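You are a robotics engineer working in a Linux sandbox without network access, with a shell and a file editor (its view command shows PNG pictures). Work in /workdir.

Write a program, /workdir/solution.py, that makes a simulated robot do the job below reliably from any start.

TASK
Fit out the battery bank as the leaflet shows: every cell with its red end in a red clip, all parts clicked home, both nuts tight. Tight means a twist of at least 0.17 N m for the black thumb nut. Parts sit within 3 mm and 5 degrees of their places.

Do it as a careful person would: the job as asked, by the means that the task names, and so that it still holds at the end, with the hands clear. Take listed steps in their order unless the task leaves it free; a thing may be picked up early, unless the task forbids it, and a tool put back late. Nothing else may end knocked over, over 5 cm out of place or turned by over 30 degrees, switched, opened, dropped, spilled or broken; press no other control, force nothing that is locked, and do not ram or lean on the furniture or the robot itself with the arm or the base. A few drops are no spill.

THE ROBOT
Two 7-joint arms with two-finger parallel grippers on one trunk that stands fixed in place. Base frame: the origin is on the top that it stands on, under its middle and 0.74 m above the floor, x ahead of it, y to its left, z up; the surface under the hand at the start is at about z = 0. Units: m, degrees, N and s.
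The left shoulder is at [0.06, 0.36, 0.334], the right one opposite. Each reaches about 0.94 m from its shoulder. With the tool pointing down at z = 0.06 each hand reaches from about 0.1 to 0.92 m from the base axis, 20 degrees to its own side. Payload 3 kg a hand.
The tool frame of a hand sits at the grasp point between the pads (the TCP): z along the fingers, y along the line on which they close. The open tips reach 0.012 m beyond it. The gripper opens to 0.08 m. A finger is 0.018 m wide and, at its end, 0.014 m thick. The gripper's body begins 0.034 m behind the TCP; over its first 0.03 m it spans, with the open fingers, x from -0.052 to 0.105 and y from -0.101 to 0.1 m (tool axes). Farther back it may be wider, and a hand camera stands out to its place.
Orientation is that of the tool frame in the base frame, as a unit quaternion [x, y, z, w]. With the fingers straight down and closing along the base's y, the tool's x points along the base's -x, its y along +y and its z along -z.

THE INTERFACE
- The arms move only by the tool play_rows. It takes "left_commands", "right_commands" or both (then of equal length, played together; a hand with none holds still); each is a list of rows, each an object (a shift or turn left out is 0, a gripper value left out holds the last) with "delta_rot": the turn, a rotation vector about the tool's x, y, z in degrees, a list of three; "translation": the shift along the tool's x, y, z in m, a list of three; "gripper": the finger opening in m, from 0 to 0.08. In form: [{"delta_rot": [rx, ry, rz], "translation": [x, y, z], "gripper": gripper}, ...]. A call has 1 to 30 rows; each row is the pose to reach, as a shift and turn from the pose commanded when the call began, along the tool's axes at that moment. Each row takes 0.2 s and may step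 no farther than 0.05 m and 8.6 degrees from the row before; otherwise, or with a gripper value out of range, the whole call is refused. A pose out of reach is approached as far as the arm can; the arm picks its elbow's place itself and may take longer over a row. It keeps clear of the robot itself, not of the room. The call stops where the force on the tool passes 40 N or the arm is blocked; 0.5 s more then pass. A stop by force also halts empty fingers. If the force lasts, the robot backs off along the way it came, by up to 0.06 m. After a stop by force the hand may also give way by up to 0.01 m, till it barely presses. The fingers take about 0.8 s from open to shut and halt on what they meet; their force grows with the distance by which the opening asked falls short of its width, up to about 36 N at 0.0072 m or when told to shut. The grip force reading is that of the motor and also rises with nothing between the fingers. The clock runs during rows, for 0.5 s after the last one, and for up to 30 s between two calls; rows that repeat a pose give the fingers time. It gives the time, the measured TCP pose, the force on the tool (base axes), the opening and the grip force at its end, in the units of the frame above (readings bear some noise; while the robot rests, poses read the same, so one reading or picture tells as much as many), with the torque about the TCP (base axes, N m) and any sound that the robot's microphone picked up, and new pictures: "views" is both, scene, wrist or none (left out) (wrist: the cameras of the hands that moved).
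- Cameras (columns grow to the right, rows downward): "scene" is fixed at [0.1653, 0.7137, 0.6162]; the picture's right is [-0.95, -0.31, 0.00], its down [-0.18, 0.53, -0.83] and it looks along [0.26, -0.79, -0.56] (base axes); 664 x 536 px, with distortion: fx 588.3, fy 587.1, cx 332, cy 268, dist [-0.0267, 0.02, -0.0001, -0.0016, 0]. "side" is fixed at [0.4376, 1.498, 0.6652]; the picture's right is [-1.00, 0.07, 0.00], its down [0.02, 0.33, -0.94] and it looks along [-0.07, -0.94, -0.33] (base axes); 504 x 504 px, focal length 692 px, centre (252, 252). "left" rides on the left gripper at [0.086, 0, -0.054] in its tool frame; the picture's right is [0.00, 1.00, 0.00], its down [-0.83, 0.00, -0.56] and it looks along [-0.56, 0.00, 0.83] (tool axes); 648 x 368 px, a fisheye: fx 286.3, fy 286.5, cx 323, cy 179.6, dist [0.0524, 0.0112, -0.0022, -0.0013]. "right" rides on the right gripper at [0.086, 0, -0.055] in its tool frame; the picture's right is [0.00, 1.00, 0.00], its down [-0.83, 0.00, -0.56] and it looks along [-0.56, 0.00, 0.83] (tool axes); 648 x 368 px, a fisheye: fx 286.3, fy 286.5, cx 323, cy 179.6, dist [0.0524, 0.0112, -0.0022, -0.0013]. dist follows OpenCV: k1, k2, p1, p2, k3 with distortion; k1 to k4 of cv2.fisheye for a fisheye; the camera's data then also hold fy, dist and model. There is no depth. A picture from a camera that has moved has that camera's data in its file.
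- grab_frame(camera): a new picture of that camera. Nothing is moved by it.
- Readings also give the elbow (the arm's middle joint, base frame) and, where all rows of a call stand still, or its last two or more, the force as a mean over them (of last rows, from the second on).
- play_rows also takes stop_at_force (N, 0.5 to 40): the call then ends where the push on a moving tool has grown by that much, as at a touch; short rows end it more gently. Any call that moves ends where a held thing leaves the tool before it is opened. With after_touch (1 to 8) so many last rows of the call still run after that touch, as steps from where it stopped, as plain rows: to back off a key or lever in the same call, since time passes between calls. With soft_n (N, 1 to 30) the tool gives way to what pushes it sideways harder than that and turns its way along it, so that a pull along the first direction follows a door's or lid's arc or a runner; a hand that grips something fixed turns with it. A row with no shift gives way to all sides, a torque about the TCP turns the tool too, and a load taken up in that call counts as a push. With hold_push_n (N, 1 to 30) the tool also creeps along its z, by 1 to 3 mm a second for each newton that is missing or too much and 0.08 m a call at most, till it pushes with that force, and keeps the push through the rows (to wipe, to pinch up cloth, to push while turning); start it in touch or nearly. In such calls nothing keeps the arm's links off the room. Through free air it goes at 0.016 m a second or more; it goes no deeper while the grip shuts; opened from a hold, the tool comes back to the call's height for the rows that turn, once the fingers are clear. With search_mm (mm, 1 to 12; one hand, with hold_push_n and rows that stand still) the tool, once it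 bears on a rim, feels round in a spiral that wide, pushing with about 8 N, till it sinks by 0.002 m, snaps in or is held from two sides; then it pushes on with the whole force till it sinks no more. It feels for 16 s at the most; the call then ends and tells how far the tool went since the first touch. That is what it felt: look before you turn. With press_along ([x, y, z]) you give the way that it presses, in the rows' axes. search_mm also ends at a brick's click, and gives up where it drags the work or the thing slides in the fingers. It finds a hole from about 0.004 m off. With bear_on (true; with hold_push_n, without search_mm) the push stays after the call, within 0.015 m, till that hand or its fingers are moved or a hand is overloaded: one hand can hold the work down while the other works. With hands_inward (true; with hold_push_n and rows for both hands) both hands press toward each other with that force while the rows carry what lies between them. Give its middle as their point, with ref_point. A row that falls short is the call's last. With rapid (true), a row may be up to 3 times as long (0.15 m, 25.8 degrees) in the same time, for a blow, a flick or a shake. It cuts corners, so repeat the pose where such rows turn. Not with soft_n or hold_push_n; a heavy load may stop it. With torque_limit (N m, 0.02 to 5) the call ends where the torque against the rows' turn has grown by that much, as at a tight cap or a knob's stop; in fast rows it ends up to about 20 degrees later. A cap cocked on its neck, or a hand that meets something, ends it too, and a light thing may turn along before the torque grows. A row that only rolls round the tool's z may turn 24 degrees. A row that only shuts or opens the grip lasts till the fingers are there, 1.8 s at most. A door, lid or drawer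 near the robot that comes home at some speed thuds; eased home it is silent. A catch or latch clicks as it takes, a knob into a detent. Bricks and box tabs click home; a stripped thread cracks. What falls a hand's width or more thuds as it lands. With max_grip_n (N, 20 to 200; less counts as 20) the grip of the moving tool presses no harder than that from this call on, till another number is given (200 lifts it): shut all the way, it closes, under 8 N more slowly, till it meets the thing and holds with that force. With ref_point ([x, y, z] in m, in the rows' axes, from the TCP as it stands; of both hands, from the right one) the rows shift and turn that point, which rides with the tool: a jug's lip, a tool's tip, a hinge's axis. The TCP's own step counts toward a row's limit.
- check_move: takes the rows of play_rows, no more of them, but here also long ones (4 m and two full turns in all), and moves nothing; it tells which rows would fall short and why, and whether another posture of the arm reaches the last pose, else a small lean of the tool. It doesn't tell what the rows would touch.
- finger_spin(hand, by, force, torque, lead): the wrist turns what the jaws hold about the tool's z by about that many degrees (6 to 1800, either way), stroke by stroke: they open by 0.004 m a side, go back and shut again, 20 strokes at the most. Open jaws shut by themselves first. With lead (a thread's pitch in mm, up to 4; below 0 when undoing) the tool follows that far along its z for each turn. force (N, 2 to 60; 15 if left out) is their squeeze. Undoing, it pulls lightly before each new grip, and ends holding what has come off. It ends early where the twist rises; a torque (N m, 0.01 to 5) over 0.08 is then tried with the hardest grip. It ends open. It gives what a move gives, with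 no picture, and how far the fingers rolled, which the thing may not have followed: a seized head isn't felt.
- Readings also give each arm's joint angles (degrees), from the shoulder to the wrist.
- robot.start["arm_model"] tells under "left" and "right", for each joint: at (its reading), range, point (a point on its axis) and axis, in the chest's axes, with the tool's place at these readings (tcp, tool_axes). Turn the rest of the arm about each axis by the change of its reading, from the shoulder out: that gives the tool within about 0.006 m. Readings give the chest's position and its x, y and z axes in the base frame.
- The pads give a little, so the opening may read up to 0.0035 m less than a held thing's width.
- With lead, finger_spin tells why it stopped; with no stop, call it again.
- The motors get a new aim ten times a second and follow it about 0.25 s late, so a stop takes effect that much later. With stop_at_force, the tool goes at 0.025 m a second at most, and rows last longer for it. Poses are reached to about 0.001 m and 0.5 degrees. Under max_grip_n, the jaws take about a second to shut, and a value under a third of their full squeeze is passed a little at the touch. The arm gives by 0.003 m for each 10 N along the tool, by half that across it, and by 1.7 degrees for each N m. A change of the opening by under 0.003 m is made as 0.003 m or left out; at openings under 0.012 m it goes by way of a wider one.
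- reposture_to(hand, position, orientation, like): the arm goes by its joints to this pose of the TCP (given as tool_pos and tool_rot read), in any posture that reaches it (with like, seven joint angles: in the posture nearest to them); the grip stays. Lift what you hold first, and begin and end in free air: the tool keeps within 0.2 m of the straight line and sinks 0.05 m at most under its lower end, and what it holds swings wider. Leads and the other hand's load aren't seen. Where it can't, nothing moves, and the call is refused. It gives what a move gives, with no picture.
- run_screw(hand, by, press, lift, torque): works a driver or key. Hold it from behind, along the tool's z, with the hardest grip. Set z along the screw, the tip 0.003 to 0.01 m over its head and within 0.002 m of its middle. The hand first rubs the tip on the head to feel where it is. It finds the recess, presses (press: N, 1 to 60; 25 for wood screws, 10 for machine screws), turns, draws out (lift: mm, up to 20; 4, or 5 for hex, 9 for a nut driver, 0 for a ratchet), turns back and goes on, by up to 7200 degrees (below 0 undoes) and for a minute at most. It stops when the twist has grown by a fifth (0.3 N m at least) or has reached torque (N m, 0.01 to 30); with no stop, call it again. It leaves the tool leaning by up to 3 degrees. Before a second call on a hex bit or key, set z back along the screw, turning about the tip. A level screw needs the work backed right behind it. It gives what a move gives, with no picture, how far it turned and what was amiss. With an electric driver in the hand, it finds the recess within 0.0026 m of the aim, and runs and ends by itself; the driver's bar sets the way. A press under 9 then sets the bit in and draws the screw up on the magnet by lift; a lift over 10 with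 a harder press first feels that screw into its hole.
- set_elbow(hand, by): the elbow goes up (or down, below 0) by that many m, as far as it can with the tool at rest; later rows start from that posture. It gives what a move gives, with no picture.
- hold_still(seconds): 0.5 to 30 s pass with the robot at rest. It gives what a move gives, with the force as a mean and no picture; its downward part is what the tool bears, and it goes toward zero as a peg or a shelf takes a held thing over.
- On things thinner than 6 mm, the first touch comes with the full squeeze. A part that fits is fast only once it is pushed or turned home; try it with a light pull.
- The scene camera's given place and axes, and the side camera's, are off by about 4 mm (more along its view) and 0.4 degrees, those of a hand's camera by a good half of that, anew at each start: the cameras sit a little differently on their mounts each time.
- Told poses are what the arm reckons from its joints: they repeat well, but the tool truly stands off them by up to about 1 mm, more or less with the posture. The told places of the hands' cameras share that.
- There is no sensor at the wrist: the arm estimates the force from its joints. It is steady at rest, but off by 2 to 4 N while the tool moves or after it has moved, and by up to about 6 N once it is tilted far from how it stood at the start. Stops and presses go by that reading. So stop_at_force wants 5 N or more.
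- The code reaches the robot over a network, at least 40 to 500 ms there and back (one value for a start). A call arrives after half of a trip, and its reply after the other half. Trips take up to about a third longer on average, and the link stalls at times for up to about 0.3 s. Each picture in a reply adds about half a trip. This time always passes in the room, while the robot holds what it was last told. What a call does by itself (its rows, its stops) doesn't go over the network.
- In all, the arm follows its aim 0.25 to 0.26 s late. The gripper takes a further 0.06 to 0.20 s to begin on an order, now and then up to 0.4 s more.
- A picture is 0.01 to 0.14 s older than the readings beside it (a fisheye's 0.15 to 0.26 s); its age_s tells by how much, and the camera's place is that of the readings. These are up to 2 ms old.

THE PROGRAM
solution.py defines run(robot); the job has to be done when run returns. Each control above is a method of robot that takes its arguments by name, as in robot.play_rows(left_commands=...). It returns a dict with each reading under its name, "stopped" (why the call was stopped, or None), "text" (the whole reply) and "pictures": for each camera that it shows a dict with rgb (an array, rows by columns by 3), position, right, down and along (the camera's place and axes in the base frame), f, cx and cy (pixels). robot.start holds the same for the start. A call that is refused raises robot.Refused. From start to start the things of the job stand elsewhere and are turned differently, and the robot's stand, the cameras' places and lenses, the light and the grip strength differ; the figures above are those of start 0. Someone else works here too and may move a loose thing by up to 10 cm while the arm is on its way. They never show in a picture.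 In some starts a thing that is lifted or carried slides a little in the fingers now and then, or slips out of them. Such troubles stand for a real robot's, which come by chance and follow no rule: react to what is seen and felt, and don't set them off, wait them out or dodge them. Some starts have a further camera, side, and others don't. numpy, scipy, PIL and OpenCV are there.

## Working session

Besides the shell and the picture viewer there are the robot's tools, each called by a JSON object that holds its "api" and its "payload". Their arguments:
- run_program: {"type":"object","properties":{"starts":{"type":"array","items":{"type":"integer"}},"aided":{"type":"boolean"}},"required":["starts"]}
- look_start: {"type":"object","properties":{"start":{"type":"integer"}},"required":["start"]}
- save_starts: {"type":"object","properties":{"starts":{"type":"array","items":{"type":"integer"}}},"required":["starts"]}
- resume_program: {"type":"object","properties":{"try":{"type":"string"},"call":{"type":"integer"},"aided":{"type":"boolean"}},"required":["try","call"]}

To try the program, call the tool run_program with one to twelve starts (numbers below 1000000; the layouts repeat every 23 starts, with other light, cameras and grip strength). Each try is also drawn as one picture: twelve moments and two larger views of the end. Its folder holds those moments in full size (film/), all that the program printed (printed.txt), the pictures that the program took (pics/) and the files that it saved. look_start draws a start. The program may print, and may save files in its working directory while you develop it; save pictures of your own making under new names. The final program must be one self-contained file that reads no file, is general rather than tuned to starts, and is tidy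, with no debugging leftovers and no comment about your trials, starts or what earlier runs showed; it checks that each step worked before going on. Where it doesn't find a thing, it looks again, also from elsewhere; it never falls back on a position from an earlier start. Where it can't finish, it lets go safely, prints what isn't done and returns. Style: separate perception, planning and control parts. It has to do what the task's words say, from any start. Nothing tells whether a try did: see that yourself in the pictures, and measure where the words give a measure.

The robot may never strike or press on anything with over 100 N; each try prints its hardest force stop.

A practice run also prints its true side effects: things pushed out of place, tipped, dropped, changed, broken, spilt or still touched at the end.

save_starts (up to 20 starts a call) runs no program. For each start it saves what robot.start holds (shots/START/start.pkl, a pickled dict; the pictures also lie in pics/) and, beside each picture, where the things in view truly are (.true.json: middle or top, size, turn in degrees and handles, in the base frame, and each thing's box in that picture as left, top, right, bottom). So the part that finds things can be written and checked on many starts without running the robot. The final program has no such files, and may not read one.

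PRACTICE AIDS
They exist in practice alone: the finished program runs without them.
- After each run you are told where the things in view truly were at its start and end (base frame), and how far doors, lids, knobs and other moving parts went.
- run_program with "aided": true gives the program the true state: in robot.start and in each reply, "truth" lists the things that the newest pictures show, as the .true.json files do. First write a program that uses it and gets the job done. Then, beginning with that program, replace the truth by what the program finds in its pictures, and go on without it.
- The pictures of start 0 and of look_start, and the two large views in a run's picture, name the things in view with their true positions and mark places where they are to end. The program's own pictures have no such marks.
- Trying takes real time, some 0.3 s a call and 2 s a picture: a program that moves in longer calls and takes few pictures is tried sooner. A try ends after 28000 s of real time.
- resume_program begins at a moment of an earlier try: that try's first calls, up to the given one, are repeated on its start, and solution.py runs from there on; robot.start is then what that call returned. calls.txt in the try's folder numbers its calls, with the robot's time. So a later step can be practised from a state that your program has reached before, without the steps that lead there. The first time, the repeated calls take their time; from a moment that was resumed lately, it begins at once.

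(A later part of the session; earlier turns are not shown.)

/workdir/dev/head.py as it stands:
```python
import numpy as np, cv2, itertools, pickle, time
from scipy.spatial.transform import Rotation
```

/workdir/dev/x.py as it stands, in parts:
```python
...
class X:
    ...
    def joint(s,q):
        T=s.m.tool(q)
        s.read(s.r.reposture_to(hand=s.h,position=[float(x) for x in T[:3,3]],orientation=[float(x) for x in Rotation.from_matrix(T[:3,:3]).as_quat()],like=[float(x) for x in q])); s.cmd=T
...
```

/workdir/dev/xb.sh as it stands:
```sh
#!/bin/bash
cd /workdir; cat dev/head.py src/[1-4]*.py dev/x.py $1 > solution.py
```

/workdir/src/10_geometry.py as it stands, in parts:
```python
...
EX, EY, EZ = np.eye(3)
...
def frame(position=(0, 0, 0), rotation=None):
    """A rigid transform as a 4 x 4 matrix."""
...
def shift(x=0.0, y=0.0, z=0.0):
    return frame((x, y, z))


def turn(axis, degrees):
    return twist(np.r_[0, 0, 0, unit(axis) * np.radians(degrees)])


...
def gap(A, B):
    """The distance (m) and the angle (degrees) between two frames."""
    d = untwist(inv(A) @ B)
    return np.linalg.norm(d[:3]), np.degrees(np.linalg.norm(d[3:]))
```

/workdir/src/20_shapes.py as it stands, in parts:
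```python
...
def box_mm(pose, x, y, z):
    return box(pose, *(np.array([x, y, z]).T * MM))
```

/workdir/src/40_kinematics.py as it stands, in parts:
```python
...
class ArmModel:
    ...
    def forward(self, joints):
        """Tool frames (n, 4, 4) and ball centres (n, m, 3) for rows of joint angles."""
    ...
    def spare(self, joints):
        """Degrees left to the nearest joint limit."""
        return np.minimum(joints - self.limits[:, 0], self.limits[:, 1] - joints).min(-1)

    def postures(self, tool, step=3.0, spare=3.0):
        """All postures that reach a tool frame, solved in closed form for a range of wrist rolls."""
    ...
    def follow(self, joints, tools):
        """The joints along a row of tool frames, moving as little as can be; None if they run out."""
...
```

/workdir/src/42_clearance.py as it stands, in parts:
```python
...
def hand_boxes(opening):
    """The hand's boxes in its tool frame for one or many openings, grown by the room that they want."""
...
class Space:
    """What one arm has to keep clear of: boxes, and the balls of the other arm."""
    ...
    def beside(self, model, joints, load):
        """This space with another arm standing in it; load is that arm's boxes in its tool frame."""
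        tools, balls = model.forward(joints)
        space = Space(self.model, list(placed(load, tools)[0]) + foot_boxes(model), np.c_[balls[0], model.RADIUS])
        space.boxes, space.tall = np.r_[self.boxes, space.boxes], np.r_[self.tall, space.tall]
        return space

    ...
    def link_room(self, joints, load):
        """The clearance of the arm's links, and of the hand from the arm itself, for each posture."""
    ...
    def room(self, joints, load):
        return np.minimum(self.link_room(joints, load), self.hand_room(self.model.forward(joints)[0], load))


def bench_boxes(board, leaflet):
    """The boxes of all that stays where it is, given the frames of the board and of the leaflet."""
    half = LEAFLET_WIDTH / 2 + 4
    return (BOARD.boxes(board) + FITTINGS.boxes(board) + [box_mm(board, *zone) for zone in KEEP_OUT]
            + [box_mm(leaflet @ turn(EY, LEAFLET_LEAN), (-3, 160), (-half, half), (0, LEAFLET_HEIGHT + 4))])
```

```bash
cd /workdir && cat > src/44_routes.py <<'E'


READY = np.array([0.0, -45, 0, 135, 0, 90, 0])
# How far the hand may move for one degree of each joint (m), and the seconds that a degree costs.
LEVERS = np.radians([0.7, 0.7, 0.5, 0.5, 0.25, 0.25, 0.13])
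PACE = np.array([1.0, 1.0, 1.0, 1.0, 0.7, 0.7, 0.6]) / 25


def effort(a, b):
    """A measure of how long the arm takes from one posture to another."""
    steps = np.abs(b - a) * PACE
    return steps.max(-1) + 0.15 * steps.sum(-1)


class Router:
    """Finds a way through free air as postures to be passed on straight lines in joint space."""

    ROOM = 0.018

    def __init__(self, space, load, start, goal):
        self.space, self.load, self.ends = space, load, np.array([start, goal])
        self.end_room = space.room(self.ends, load) - 0.002
        self.random = np.random.default_rng(0)

    def free(self, joints):
        """Whether all these postures have room; near its ends a way may have as little as they have."""
        away = np.abs(joints[:, None] - self.ends) @ LEVERS
        wanted = np.minimum((self.end_room + 0.08 * away).min(1), self.ROOM)
        return (self.space.room(joints, self.load) >= wanted).all()

    def clear(self, a, b):
        line = np.linspace(a, b, int(np.abs(b - a) @ LEVERS / 0.025) + 3)[1:]
        return self.free(line[len(line) // 2 % 7::7]) and self.free(line)

    def route(self):
        start, goal = self.ends
        if self.clear(start, goal):
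            return self.hops([start, goal])
        way = self.over_one() or self.grown()
        return way and self.hops(self.shortened(way))

    def over_one(self):
        """A way over one posture, drawn from the middle of the straight way toward the ready posture."""
        start, goal = self.ends
        middles = start + (goal - start) * self.random.random((60, 1))
        pull = self.random.random((60, 1)) * np.array([0.3, 1, 1, 1, 0.7, 0.7, 0])
        middles += (READY - middles) * pull + self.random.normal(size=(60, 7)) * 12
        middles = middles[self.space.model.spare(middles) > 6]
        middles = middles[self.space.room(middles, self.load) > 1.5 * self.ROOM]
        for middle in sorted(middles, key=lambda q: effort(start, q) + effort(q, goal))[:25]:
            if self.clear(start, middle) and self.clear(middle, goal):
                return [start, middle, goal]
        return None

    def grown(self):
        """A way found by two random trees that grow toward each other."""
        trees = [[[self.ends[0]]], [[self.ends[1]]]]
        low, high = self.space.model.limits.T

        def grow(tree, target, limit):
            branch = min(tree, key=lambda way: effort(way[-1], target))
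            tip = branch[-1] + (target - branch[-1]) * min(1, limit / (effort(branch[-1], target) + 1e-9))
            if not self.clear(branch[-1], tip):
                return None
            tree.append(branch + [tip])
            return tree[-1]

        for attempt in range(300):
            side = attempt % 2
            centre = READY if attempt % 3 == 0 else trees[side][self.random.integers(len(trees[side]))][-1]
            target = np.clip(centre + self.random.normal(size=7) * 35, low + 6, high - 6)
            mine = grow(trees[side], target, self.random.uniform(0.4, 2.5))
            other = mine and grow(trees[1 - side], mine[-1], np.inf)
            if other:
                return (mine + other[-2::-1])[::1 - 2 * side]
        return None

    def shortened(self, way):
        kept, at = [way[0]], 0
        while at < len(way) - 1:
            at = next(k for k in range(len(way) - 1, at, -1) if k == at + 1 or self.clear(way[at], way[k]))
            kept.append(way[at])
        return kept

    def hops(self, way):
        """The way's postures after the first, with more put in where the tool would swing wide or dip."""
        hops = []
        for a, b in zip(way, way[1:]):
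            points = self.space.model.forward(np.linspace(a, b, 13))[0][:, :3, 3]
            swing = np.linalg.norm(points - np.linspace(points[0], points[-1], 13), axis=1).max()
            if swing > 0.15 or points[:, 2].min() < points[[0, -1], 2].min() - 0.03:
                hops += self.hops([a, (a + b) / 2, b])
            else:
                hops.append(b)
        return hops
E
cat > dev/e1.py <<'E'
def run(robot):
    s=robot.start
    c=[t['centre'] for t in s['truth'] if t['name']=='battery cell' and t['tilt']==4 and t['centre'][2]>0.017]
    b=shift(0.3427,c[0][1]-0.245+0.0521); lf=b@shift(0.24,-0.066)
    A={h:X(robot,h) for h in('left','right')}
    rng=np.random.default_rng(int(abs(c[0][1])*1000)); load=hand_boxes(0.08)
    for a in A.values(): a.joint(READY); print('ready',a.q,a.last['time'])
    log=[]
    for h,o in(('right','left'),('left','right')):
        a=A[h]; m=a.m
        sp=Space(m,bench_boxes(b,lf)+[box_mm(b,(-200,400),(-600,300),(0,80))]).beside(A[o].m,A[o].q,load); me=Space(m,[])
        n=0
        while n<16:
            r=rng.uniform(0.12,0.32) if n%4 else rng.uniform(0.3,0.8); ang=rng.uniform(-1.7,1.7)
            p=m.shoulder*[1,1,0]+[r*np.cos(ang),r*np.sin(ang),rng.uniform(0.06,0.14)]
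            T=frame(p)@turn(EZ,rng.uniform(0,360))@turn(EY,180+rng.uniform(-50,50))
            Q=m.postures(T,3,3)
            if not len(Q): continue
            Q=Q[sp.room(Q,load)>0.012]
            if not len(Q): continue
            q=Q[np.argmin(effort(READY,Q))]
            way=Router(sp,load,a.q,q).route()
            if not way: print('no way'); continue
            n+=1
            try:
                for w in way:
                    q0=a.q; t0=a.last['time']; a.joint(w); print(h,'ok',w.round(0),'dq',np.abs(a.q-w).max().round(1),'self',me.link_room(w,load).round(3),'eff',effort(q0,w).round(1),'dt',round(a.last['time']-t0,1),a.last['stopped'] or ''); log.append((q0,w,a.last['time']-t0))
            except robot.Refused as e:
                print(h,'REFUSED',w.round(0),'from',a.q.round(0),'self',me.link_room(np.linspace(a.q,w,20),load).min().round(3),e); continue
            T0=a.cmd; tools=[T0@shift(z=-0.01*k) for k in range(1,7)]; F=m.follow(a.q,tools)
            if F is not None and sp.room(F,load).min()>0.012:
                a.line(tools[-1]); print('    line',(a.q-F[-1]).round(0),np.round(gap(a.pose,tools[-1]),4),'self',me.link_room(F,load).min().round(3),a.last['stopped'] or '',[l[:150] for l in a.last['text'].split('\n') if not l.startswith(('left_','right_','chest','time','left j','right j','stops so'))] or '')
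        for w in Router(sp,load,a.q,READY).route(): a.joint(w)
    pickle.dump(log,open('log.pkl','wb'))
E
dev/xb.sh dev/e1.py
```

```text
(no output)
```

{"api": "run_program", "payload": {"starts": [0,3], "aided": true}}

```text
start 0: the program ran to its end; ended at 245 s after 100 calls; force stops 0; side effects: none; picture: runs/011_start0/film.png
truly, at the start (base frame, m): cell cover middle [0.493, 0.03, 0.011], turned -90.0 degrees; yellow fuse middle [0.311, -0.406, 0.005], turned -95.0 degrees; green fuse middle [0.563, -0.164, 0.005], turned 48.0 degrees; orange fuse middle [0.531, -0.245, 0.005], turned -10.0 degrees; blue fuse middle [0.492, -0.172, 0.005], turned 50.0 degrees; black relay middle [0.438, -0.107, 0.014], turned 52.0 degrees; purple relay middle [0.142, 0.051, 0.014], turned -137.0 degrees; volt meter middle [0.286, -0.182, 0.014], turned 178.0 degrees; charging module middle [0.162, -0.257, 0.015], turned -14.0 degrees; isolator link middle [0.601, -0.261, 0.008], turned -162.0 degrees; battery cell middle [0.262, 0.245, 0.018], turned -90.0 degrees; battery cell middle [0.3, 0.245, 0.018], turned 90.0 degrees; battery cell middle [0.34, 0.245, 0.018], turned -90.0 degrees; battery cell middle [0.378, 0.245, 0.018], turned -90.0 degrees; battery cell middle [0.416, 0.245, 0.018], turned 90.0 degrees; battery cell middle [0.54, 0.168, 0.011], turned -4.0 degrees
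truly, at the end (base frame, m): cell cover middle [0.493, 0.03, 0.011], turned -90.0 degrees; yellow fuse middle [0.311, -0.406, 0.005], turned -95.0 degrees; green fuse middle [0.563, -0.164, 0.005], turned 48.0 degrees; orange fuse middle [0.531, -0.245, 0.005], turned -10.0 degrees; blue fuse middle [0.492, -0.172, 0.005], turned 50.0 degrees; black relay middle [0.438, -0.107, 0.014], turned 52.0 degrees; purple relay middle [0.142, 0.051, 0.014], turned -137.0 degrees; volt meter middle [0.286, -0.182, 0.014], turned 178.0 degrees; charging module middle [0.162, -0.257, 0.015], turned -14.0 degrees; isolator link middle [0.601, -0.261, 0.008], turned -162.0 degrees; battery cell middle [0.262, 0.245, 0.018], turned -90.0 degrees; battery cell middle [0.3, 0.245, 0.018], turned 90.0 degrees; battery cell middle [0.34, 0.245, 0.018], turned -90.0 degrees; battery cell middle [0.378, 0.245, 0.018], turned -90.0 degrees; battery cell middle [0.416, 0.245, 0.018], turned 90.0 degrees; battery cell middle [0.54, 0.168, 0.011], turned -4.0 degrees
4.   4. -50. 157.  -1.  21. -71.] dq 0.1 self [0.099] eff 2.2 dt 2.5 
    line [ 0. -0. -0.  0. -1. -0.  0.] [0.0008 0.1846] self 0.099  
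left ok [   8.  -56.  -97.  145.  -58.   89. -155.] dq 1.5 self [0.114] eff 4.1 dt 3.5 
    line [-0.  0. -0.  0.  0. -0. -0.] [0.0002 0.2168] self 0.121  
left ok [  43.  -61.  -32.  138.  -59.   62. -147.] dq 7.4 self [0.137] eff 3.2 dt 4.7 
left ok [  60.  -65.   -2.  137.  -63.   47. -142.] dq 0.2 self [0.138] eff 1.5 dt 1.9 
left ok [  76.  -69.   27.  137.  -68.   31. -137.] dq 6.3 self [0.084] eff 1.6 dt 2.0 
left ok [ 114.  -53.   51.  145.  -95.  -16. -149.] dq 1.3 self [0.116] eff 2.3 dt 2.3 
left ok [ 148.  -39.  -15.  168. -115.  -27. -170.] dq 1.3 self [0.041] eff 3.6 dt 2.9 
left ok [ 133.  -17.  -39.  162. -141.  -22. -198.] dq 3.8 self [0.028] eff 1.6 dt 1.6 
left ok [ 115.   13.  -38.  156. -161.  -29. -194.] dq 4.8 self [0.014] eff 1.7 dt 1.9 
left ok [ 122.   -9.  -42.  159. -159.  -28. -196.] dq 3.0 self [0.039] eff 1.2 dt 2.5 
left ok [ 110.  -15.  -59.  157. -158.  -27. -201.] dq 1.8 self [0.058] eff 1.0 dt 1.5 
left ok [  52.  -27.  -39.  155. -101.   19. -123.] dq 3.0 self [0.079] eff 3.5 dt 2.8 
left ok [ -7. -39. -20. 153. -43.  66. -45.] dq 0.4 self [0.108] eff 3.5 dt 2.9 
left ok [-27.  -6. -61. 169. -50.  45. -14.] dq 2.2 self [0.038] eff 2.5 dt 2.2 
    line [-0. -0.  0.  0.  0. -0. -0.] [0.0005 0.2645] self 0.044  
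left ok [-45.  20. -33. 128.  -3.  37. 106.] dq 2.9 self [0.141] eff 4.3 dt 3.8 
    line [ 0.  0. -0. -0.  0.  0. -0.] [0.0008 0.1979] self 0.137  
left ok [-32. -10.  -6. 149.   7.  48. 113.] dq 1.1 self [0.116] eff 1.9 dt 1.9 
left ok [-35. -27.  76. 166.  -5.  33. 115.] dq 0.4 self [0.075] eff 4.1 dt 3.3 
    line [-4. -6.  6. -0. 10.  1. -7.] [0.0003 0.1908] self 0.077  
left ok [-25. -22.  -6. 140.  48.  34.  74.] dq 0.4 self [0.134] eff 4.1 dt 3.7 
left ok [-29. -12. -69. 153.  -0.  32.  23.] dq 0.6 self [0.108] eff 3.4 dt 2.9 
left ok [ -34.   -3. -131.  167.  -48.   29.  -28.] dq 1.5 self [0.023] eff 3.4 dt 2.8 
left ok [ -13.   27. -100.  166.  -25.   56.  -24.] dq 1.2 self [0.054] eff 2.0 dt 2.0 
left ok [  3.  -3. -71. 169. -33.  59.  -5.] dq 0.8 self [0.049] eff 1.9 dt 1.9 
    line [-2.  1.  3.  0.  1. -1. -1.] [0.0001 0.2277] self 0.052  
left ok [ 16. -22. -11. 158. -42.  98. -32.] dq 0.2 self [0.073] eff 2.9 dt 2.6 
left ok [ 23. -11.  24. 167. -40.  57. -26.] dq 1.0 self [0.054] eff 2.0 dt 2.0 
    line [ 0. -0. -0.  0.  0.  0. -0.] [0.001  0.0694] self 0.059

start 3: the program ran to its end; ended at 238 s after 106 calls; force stops 0; side effects: none; picture: runs/011_start3/film.png
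truly, at the start (base frame, m): cell cover middle [0.514, -0.36, 0.011], turned -93.0 degrees; yellow fuse middle [0.536, -0.716, 0.005], turned -4.0 degrees; green fuse middle [0.147, -0.44, 0.005], turned -103.0 degrees; orange fuse middle [0.595, -0.668, 0.005], turned -96.0 degrees; blue fuse middle [0.298, -0.849, 0.005], turned 163.0 degrees; black relay middle [0.537, -0.553, 0.014], turned -172.0 degrees; purple relay middle [0.073, -0.582, 0.014], turned -113.0 degrees; volt meter middle [0.385, -0.766, 0.013], turned 32.0 degrees; charging module middle [0.153, -0.628, 0.015], turned 28.0 degrees; isolator link middle [0.463, -0.527, 0.008], turned -170.0 degrees; battery cell middle [0.122, -0.168, 0.011], turned -95.0 degrees; battery cell middle [0.3, -0.155, 0.018], turned 90.0 degrees; battery cell middle [0.34, -0.155, 0.018], turned -90.0 degrees; battery cell middle [0.378, -0.155, 0.018], turned -90.0 degrees; battery cell middle [0.416, -0.155, 0.018], turned 90.0 degrees; battery cell middle [0.498, -0.235, 0.01], turned 16.0 degrees
truly, at the end (base frame, m): cell cover middle [0.514, -0.36, 0.011], turned -93.0 degrees; yellow fuse middle [0.536, -0.716, 0.005], turned -4.0 degrees; green fuse middle [0.147, -0.44, 0.005], turned -103.0 degrees; orange fuse middle [0.595, -0.668, 0.005], turned -96.0 degrees; blue fuse middle [0.298, -0.849, 0.005], turned 163.0 degrees; black relay middle [0.537, -0.553, 0.014], turned -172.0 degrees; purple relay middle [0.073, -0.582, 0.014], turned -113.0 degrees; volt meter middle [0.385, -0.766, 0.013], turned 32.0 degrees; charging module middle [0.153, -0.628, 0.015], turned 28.0 degrees; isolator link middle [0.463, -0.527, 0.008], turned -170.0 degrees; battery cell middle [0.122, -0.168, 0.011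], turned -95.0 degrees; battery cell middle [0.3, -0.155, 0.018], turned 90.0 degrees; battery cell middle [0.34, -0.155, 0.018], turned -90.0 degrees; battery cell middle [0.378, -0.155, 0.018], turned -90.0 degrees; battery cell middle [0.416, -0.155, 0.018], turned 90.0 degrees; battery cell middle [0.498, -0.235, 0.01], turned 16.0 degrees
5 0.0834] self 0.131  
left ok [-18. -12.  -5. 120.  27.  71. -28.] dq 1.7 self [0.121] eff 2.6 dt 2.9 
left ok [ 27. -43.   5. 124.  55.  89.  -9.] dq 0.7 self [0.124] eff 2.7 dt 2.1 
left ok [ -5. -17.  47. 140. -30.  30. -10.] dq 0.4 self [0.133] eff 3.7 dt 2.8 
left ok [ -37.    9.   89.  156. -115.  -28.  -12.] dq 1.1 self [0.055] eff 3.7 dt 2.9 
left ok [ -48.  -15.   80.  164. -142.  -29.   -5.] dq 1.7 self [0.023] eff 1.4 dt 1.6 
left ok [ -31.    2.   81.  161. -120.  -23.  -12.] dq 3.4 self [0.038] eff 1.1 dt 2.7 
left ok [-27.   5.  77. 142. -91. -19. -26.] dq 1.5 self [0.113] eff 1.1 dt 1.5 
left ok [-23.  -4.  47. 132. -54.  -0. -13.] dq 2.4 self [0.148] eff 1.9 dt 1.8 
left ok [-18. -13.  17. 121. -17.  19.  -1.] dq 0.6 self [0.161] eff 1.7 dt 1.8 
left ok [ -9. -31. -44. 100.  58.  56.  23.] dq 0.2 self [0.144] eff 3.6 dt 2.6 
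left ok [ -6. -37. -56. 136.  84.  17.  21.] dq 1.0 self [0.142] eff 2.0 dt 1.8 
left ok [ -4. -42. -67. 171. 110. -22.  19.] dq 0.5 self [0.023] eff 2.0 dt 1.9 
left ok [  1. -46. -24. 156.  47.  30.  -9.] dq 0.3 self [0.101] eff 2.8 dt 3.5 
left ok [  7. -51.  19. 142. -17.  81. -37.] dq 1.0 self [0.106] eff 2.8 dt 2.4 
left ok [ -5. -14.  61. 146.  57.  26. -61.] dq 3.2 self [0.122] eff 3.3 dt 2.6 
left ok [-17.  22. 102. 150. 131. -29. -85.] dq 2.5 self [0.07] eff 3.3 dt 2.5 
left ok [-20.  15.  97. 155. 142. -30. -89.] dq 5.2 self [0.069] eff 0.6 dt 1.1 
left ok [-35.  20.  93. 133. 144. -30. -94.] dq 1.9 self [0.146] eff 1.3 dt 1.9 
left ok [-19.   8.  79. 119.  73.   9. -46.] dq 1.3 self [0.151] eff 3.0 dt 2.6 
left ok [-20. -11.  18. 131.  -2.  21. -41.] dq 1.1 self [0.149] eff 3.3 dt 2.8 
left ok [-22. -30. -42. 143. -76.  33. -36.] dq 1.1 self [0.129] eff 3.4 dt 2.7 
left ok [-30.  -9. -59. 161. -72.  25. -65.] dq 1.1 self [0.044] eff 1.3 dt 2.3 
    line [-0. -0.  0.  0. -0. -0.  0.] [0.0004 0.3277] self 0.044  
left ok [-65.  -6. -43. 163. -93.   7. -25.] dq 1.5 self [0.038] eff 2.1 dt 2.8 
left ok [ -50.   22.  -47.  154. -124.  -30.   -2.] dq 1.1 self [0.085] eff 1.8 dt 1.7 
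left ok [ -64.   25.  -52.  131. -111.  -29.  -13.] dq 1.7 self [0.139] eff 1.3 dt 2.1 
left ok [ -38.   -1.    6.  140. -126.  -29.  -43.] dq 6.9 self [0.133] eff 3.1 dt 2.4 
left ok [ -12.  -27.   64.  149. -140.  -29.  -72.] dq 0.6 self [0.107] eff 3.5 dt 2.5 
left ok [ -12.  -19.   75.  161. -140.  -29.  -62.] dq 0.2 self [0.04] eff 0.7 dt 1.2 
left ok [ -17.  -29.   82.  165. -129.  -30.   49.] dq 5.6 self [0.03] eff 3.3 dt 3.6
```

```bash
cd /workdir; cat runs/011_start3/printed.txt | cut -c1-260; grep -c ok runs/011_start0/printed.txt; grep -E "REF|line" runs/011_start0/printed.txt | cut -c1-260
```

```text
ready [  0.  -45.1  -0.1 135.    0.   90.1  -0.1] 2.8
ready [  0.  -45.    0.1 135.   -0.1  89.9   0.1] 4.5
right ok [-16.  14. -30. 140.   7.  29. 100.] dq 0.8 self [0.134] eff 3.7 dt 3.4 
    line [ 0. -0. -0.  0. -0. -0.  0.] [0.0003 0.2672] self 0.134  
right ok [-24. -24. -25. 141.  19.  76.  52.] dq 0.4 self [0.129] eff 2.1 dt 2.2 
right ok [-56.  12. -41. 148.  27.  73.   4.] dq 0.6 self [0.093] eff 2.2 dt 2.0 
    line [ 0. -0. -0.  0.  0. -0.  0.] [0.0002 0.1245] self 0.1  
right ok [-32.  -2.   7. 156.  77.  44.  36.] dq 14.0 self [0.102] eff 3.2 dt 2.4 
right ok [ -6. -16.  59. 171. 132.   8.  67.] dq 2.0 self [0.04] eff 3.7 dt 2.7 
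right ok [-70. -17.  67. 148. 137.   1. -15.] dq 2.1 self [0.119] eff 3.6 dt 2.8 
right ok [-148.   11.  101.  162.  153.  -30. -170.] dq 9.0 self [0.02] eff 5.5 dt 4.3 
right ok [-107.   15.   84.  147.  120.  -23. -129.] dq 2.9 self [0.12] eff 2.3 dt 2.3 
right ok [ 19. -10.   1. 169. -17.  22. -77.] dq 0.8 self [0.073] eff 7.6 dt 4.5 
    line [ 0. -0.  0.  0.  0.  0.  0.] [0.0008 0.2427] self 0.073  
right ok [  -0.  -14.    8.  168.   55.   35. -131.] dq 2.0 self [0.076] eff 2.5 dt 2.4 
    line [ 0. -0. -0.  0. -0. -0.  0.] [0.0007 0.1045] self 0.074  
right ok [ 18. -20.  15. 169. -44.  13. -19.] dq 0.4 self [0.048] eff 3.6 dt 4.0 
right ok [  41.  -14.   27.  170. -128.  -20.   85.] dq 1.3 self [0.033] eff 3.6 dt 3.4 
right ok [ -25.   -9.    7.  166. -124.  -11.   46.] dq 3.3 self [0.077] eff 3.4 dt 3.0 
right ok [ -92.   -5.  -12.  161. -120.   -2.    9.] dq 5.6 self [0.085] eff 3.3 dt 2.6 
right ok [-102.   21.  -10.  150. -153.  -30.    4.] dq 3.7 self [0.062] eff 1.7 dt 1.6 
right ok [-54.   9. -46. 157. -57.  -4. -63.] dq 2.5 self [0.098] eff 3.9 dt 3.1 
right ok [ -10.   -4.  -79.  164.   37.   22. -128.] dq 1.7 self [0.086] eff 4.0 dt 3.0 
    line [-0.  0.  0. -0.  0.  0. -0.] [0.0003 0.1265] self 0.081  
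right ok [-29. -53. -23. 138.   6.  63. -56.] dq 0.6 self [0.125] eff 2.3 dt 2.6 
right ok [-50. -18.  35. 147.  67.  17. -87.] dq 0.9 self [0.12] eff 3.6 dt 2.5 
right ok [ -71.   16.   94.  156.  128.  -29. -117.] dq 4.7 self [0.08] eff 3.7 dt 2.5 
right ok [ -71.   24.  105.  168.  127.  -30. -107.] dq 0.5 self [0.017] eff 0.6 dt 1.2 
right ok [ -86.   26.  102.  145.  138.  -28. -118.] dq 4.2 self [0.121] eff 1.3 dt 1.7 
right ok [ -59.    9.   53.  148.   90.   -7. -123.] dq 3.5 self [0.119] eff 2.7 dt 2.3 
right ok [ -32.   -9.    5.  151.   42.   15. -129.] dq 1.6 self [0.113] eff 2.6 dt 2.2 
right ok [  22.  -43.  -91.  157.  -55.   58. -140.] dq 1.0 self [0.063] eff 5.5 dt 3.5 
    line [-0.  0.  0.  0.  0. -0. -0.] [0.0007 0.1821] self 0.067  
right ok [-53. -61.   2. 162.  14.  75. -94.] dq 2.2 self [0.047] eff 4.7 dt 3.3 
right ok [-122.  -76.   82.  171.   74.   84.  -44.] dq 5.5 self [0.052] eff 4.6 dt 3.0 
    line [ 0. -0. -0.  0. -0. -0. -0.] [0.0007 0.2298] self 0.042  
right ok [-74. -29.  33. 154.  -7.  46. -65.] dq 0.4 self [0.107] eff 3.3 dt 2.5 
right ok [-27.  16.  -3. 140. -74.   7. -89.] dq 0.4 self [0.128] eff 3.3 dt 2.4 
    line [ 0. -0. -0.  0. -0. -0.  0.] [0.001  0.0776] self 0.118  
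right ok [   7.  -36.  -88.  159.  -52.   52. -146.] dq 0.7 self [0.057] eff 5.0 dt 3.5 
    line [-0.  0.  0.  0.  0. -0. -0.] [0.0006 0.1532] self 0.062  
right ok [ 28. -27. -74. 158.  56.  16. -50.] dq 0.7 self [0.098] eff 4.1 dt 3.3 
right ok [ 57. -14. -74. 160. 157. -30.  49.] dq 1.0 self [0.034] eff 4.1 dt 3.2 
right ok [ 11. -20. -53. 153.  69.  28.  21.] dq 1.3 self [0.108] eff 3.7 dt 3.0 
right ok [-28.  -7. -47. 163. -13.  51.   1.] dq 0.5 self [0.088] eff 3.2 dt 2.8 
    line [-0.  0.  0. -0.  0.  0. -0.] [0.0004 0.0592] self 0.09  
left ok [-27. -21. -23. 143.  -1.  45. -53.] dq 0.8 self [0.129] eff 2.1 dt 113.5 
left ok [-58.  12. -34. 156. -44.   5. -89.] dq 0.8 self [0.101] eff 2.3 dt 1.9 
    line [-0.  0. -0.  0. -0. -0. -0.] [0.0011 0.2231] self 0.094  
left ok [-21. -40. -13. 150. -27.  60. -51.] dq 0.2 self [0.114] eff 2.5 dt 2.2 
left ok [  3. -22.  11. 153.  -6.  64. -22.] dq 0.9 self [0.108] eff 1.6 dt 1.5 
left ok [ 28.  -5.  36. 156.  15.  67.   7.] dq 1.4 self [0.102] eff 1.6 dt 1.6 
    line [ 0. -0. -0.  0.  0.  0. -0.] [0.0008 0.2045] self 0.105  
left ok [  2. -27.  58. 161.  25.  69. -13.] dq 0.3 self [0.079] eff 1.5 dt 1.7 
left ok [ 15. -35.  69. 171.  21.  73. -32.] dq 1.4 self [0.023] eff 0.9 dt 1.2 
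left ok [  0. -44.  -6. 169. -20.  70. -85.] dq 0.5 self [0.074] eff 4.0 dt 3.1 
left ok [ -15.  -54.  -81.  166.  -60.   68. -140.] dq 1.9 self [0.014] eff 3.9 dt 2.9 
    line [-0.  0.  0.  0.  0. -0. -0.] [0.0007 0.2362] self 0.021  
left ok [ -64.   10.  -26.  150.   39.   24. -113.] dq 0.7 self [0.115] eff 4.4 dt 3.0 
    line [ 0. -0. -0.  0. -0. -0.  0.] [0.0008 0.1924] self 0.111  
left ok [-28. -30.  11. 148. -20.  25. -24.] dq 0.5 self [0.118] eff 2.9 dt 3.3 
left ok [-15. -26.  34. 159. -69.  -0.  33.] dq 1.0 self [0.064] eff 2.2 dt 2.2 
left ok [  -2.  -21.   58.  170. -118.  -26.   91.] dq 3.4 self [0.018] eff 2.3 dt 2.3 
left ok [ 10. -34.  38. 155. -75.   6.  81.] dq 0.6 self [0.079] eff 2.0 dt 2.1 
left ok [ 19. -49.  20. 141. -29.  37.  69.] dq 0.5 self [0.133] eff 2.0 dt 1.9 
left ok [ 31.  -9.  45. 168.  22.  69.   1.] dq 1.2 self [0.031] eff 2.8 dt 2.5 
    line [ 0. -0. -0.  0.  0. -0. -0.] [0.0005 0.2589] self 0.034  
left ok [ 31. -22.  33. 170.  34.  54.  13.] dq 0.5 self [0.07] eff 1.1 dt 1.5 
    line [ 0.  0. -0. -0. -0. -0.  0.] [0.0002 0.1598] self 0.072  
left ok [ -8. -29.  -4. 132.  -2.  38. -24.] dq 0.4 self [0.144] eff 2.5 dt 2.3 
left ok [-66.  24. -14. 117.  -1.  45. -47.] dq 1.1 self [0.137] eff 3.3 dt 2.5 
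    line [ 0.  0. -0.  0.  0. -0.  0.] [0.0005 0.0834] self 0.131  
left ok [-18. -12.  -5. 120.  27.  71. -28.] dq 1.7 self [0.121] eff 2.6 dt 2.9 
left ok [ 27. -43.   5. 124.  55.  89.  -9.] dq 0.7 self [0.124] eff 2.7 dt 2.1 
left ok [ -5. -17.  47. 140. -30.  30. -10.] dq 0.4 self [0.133] eff 3.7 dt 2.8 
left ok [ -37.    9.   89.  156. -115.  -28.  -12.] dq 1.1 self [0.055] eff 3.7 dt 2.9 
left ok [ -48.  -15.   80.  164. -142.  -29.   -5.] dq 1.7 self [0.023] eff 1.4 dt 1.6 
left ok [ -31.    2.   81.  161. -120.  -23.  -12.] dq 3.4 self [0.038] eff 1.1 dt 2.7 
left ok [-27.   5.  77. 142. -91. -19. -26.] dq 1.5 self [0.113] eff 1.1 dt 1.5 
left ok [-23.  -4.  47. 132. -54.  -0. -13.] dq 2.4 self [0.148] eff 1.9 dt 1.8 
left ok [-18. -13.  17. 121. -17.  19.  -1.] dq 0.6 self [0.161] eff 1.7 dt 1.8 
left ok [ -9. -31. -44. 100.  58.  56.  23.] dq 0.2 self [0.144] eff 3.6 dt 2.6 
left ok [ -6. -37. -56. 136.  84.  17.  21.] dq 1.0 self [0.142] eff 2.0 dt 1.8 
left ok [ -4. -42. -67. 171. 110. -22.  19.] dq 0.5 self [0.023] eff 2.0 dt 1.9 
left ok [  1. -46. -24. 156.  47.  30.  -9.] dq 0.3 self [0.101] eff 2.8 dt 3.5 
left ok [  7. -51.  19. 142. -17.  81. -37.] dq 1.0 self [0.106] eff 2.8 dt 2.4 
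left ok [ -5. -14.  61. 146.  57.  26. -61.] dq 3.2 self [0.122] eff 3.3 dt 2.6 
left ok [-17.  22. 102. 150. 131. -29. -85.] dq 2.5 self [0.07] eff 3.3 dt 2.5 
left ok [-20.  15.  97. 155. 142. -30. -89.] dq 5.2 self [0.069] eff 0.6 dt 1.1 
left ok [-35.  20.  93. 133. 144. -30. -94.] dq 1.9 self [0.146] eff 1.3 dt 1.9 
left ok [-19.   8.  79. 119.  73.   9. -46.] dq 1.3 self [0.151] eff 3.0 dt 2.6 
left ok [-20. -11.  18. 131.  -2.  21. -41.] dq 1.1 self [0.149] eff 3.3 dt 2.8 
left ok [-22. -30. -42. 143. -76.  33. -36.] dq 1.1 self [0.129] eff 3.4 dt 2.7 
left ok [-30.  -9. -59. 161. -72.  25. -65.] dq 1.1 self [0.044] eff 1.3 dt 2.3 
    line [-0. -0.  0.  0. -0. -0.  0.] [0.0004 0.3277] self 0.044  
left ok [-65.  -6. -43. 163. -93.   7. -25.] dq 1.5 self [0.038] eff 2.1 dt 2.8 
left ok [ -50.   22.  -47.  154. -124.  -30.   -2.] dq 1.1 self [0.085] eff 1.8 dt 1.7 
left ok [ -64.   25.  -52.  131. -111.  -29.  -13.] dq 1.7 self [0.139] eff 1.3 dt 2.1 
left ok [ -38.   -1.    6.  140. -126.  -29.  -43.] dq 6.9 self [0.133] eff 3.1 dt 2.4 
left ok [ -12.  -27.   64.  149. -140.  -29.  -72.] dq 0.6 self [0.107] eff 3.5 dt 2.5 
left ok [ -12.  -19.   75.  161. -140.  -29.  -62.] dq 0.2 self [0.04] eff 0.7 dt 1.2 
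left ok [ -17.  -29.   82.  165. -129.  -30.   49.] dq 5.6 self [0.03] eff 3.3 dt 3.6 
71
    line [ 0. -0. -0. -0. -0.  0.  0.] [0.0009 0.1549] self 0.123  
    line [-0.  0.  0. -0. -0. -0.  0.] [0.0007 0.1738] self 0.092  
    line [ 2.  0. -2. -0. -1.  0.  1.] [0.0006 0.3346] self 0.069  
    line [-0.  0.  0.  0. -0. -0.  0.] [0.0006 0.1399] self 0.134  
    line [-0. -0.  0.  0.  0. -0.  0.] [0.0003 0.1393] self 0.074  
    line [-3. -3.  4.  0.  6.  0. -4.] [0.0009 0.292 ] self 0.074  
    line [ 0. -0. -0.  0.  0. -0. -0.] [0.0006 0.1239] self 0.105  
    line [-0.  0.  0.  0. -0. -0.  0.] [0.0005 0.209 ] self 0.12  
    line [-5. -6.  6. -1.  8.  4. -6.] [0.0004 0.1736] self 0.075  
    line [-1. -0.  0.  0. -0. -0.  0.] [0.0004 0.1804] self 0.131  
right REFUSED [ -12.   27.   43.  164. -139.  -26. -164.] from [   9.    7.   49.  164. -141.  -22. -146.] self 0.027 it found no way there; nothing moved
    line [ 0. -0. -0.  0.  0. -0.  0.] [0.0006 0.287 ] self 0.086  
    line [-0.  0. -0. -0. -0. -0.  0.] [0.0004 0.246 ] self 0.031  
    line [-0.  0.  0.  0.  0. -0. -0.] [0.0006 0.1926] self 0.03  
    line [ 0. -0. -0.  0. -0.  0. -0.] [0.0007 0.1485] self 0.015  
    line [-0.  0.  0. -0. -0.  0. -0.] [0.0006 0.1388] self 0.125  
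    line [ 0.  0. -0.  0.  0. -0.  0.] [0.0003 0.1852] self 0.106  
    line [ 0.  0. -0. -0.  0.  0. -0.] [0.0005 0.1956] self 0.08  
    line [ 0. -0. -0.  0. -1. -0.  0.] [0.0008 0.1846] self 0.099  
    line [-0.  0. -0.  0.  0. -0. -0.] [0.0002 0.2168] self 0.121  
    line [-0. -0.  0.  0.  0. -0. -0.] [0.0005 0.2645] self 0.044  
    line [ 0.  0. -0. -0.  0.  0. -0.] [0.0008 0.1979] self 0.137  
    line [-4. -6.  6. -0. 10.  1. -7.] [0.0003 0.1908] self 0.077  
    line [-2.  1.  3.  0.  1. -1. -1.] [0.0001 0.2277] self 0.052  
    line [ 0. -0. -0.  0.  0.  0. -0.] [0.001  0.0694] self 0.059  
```

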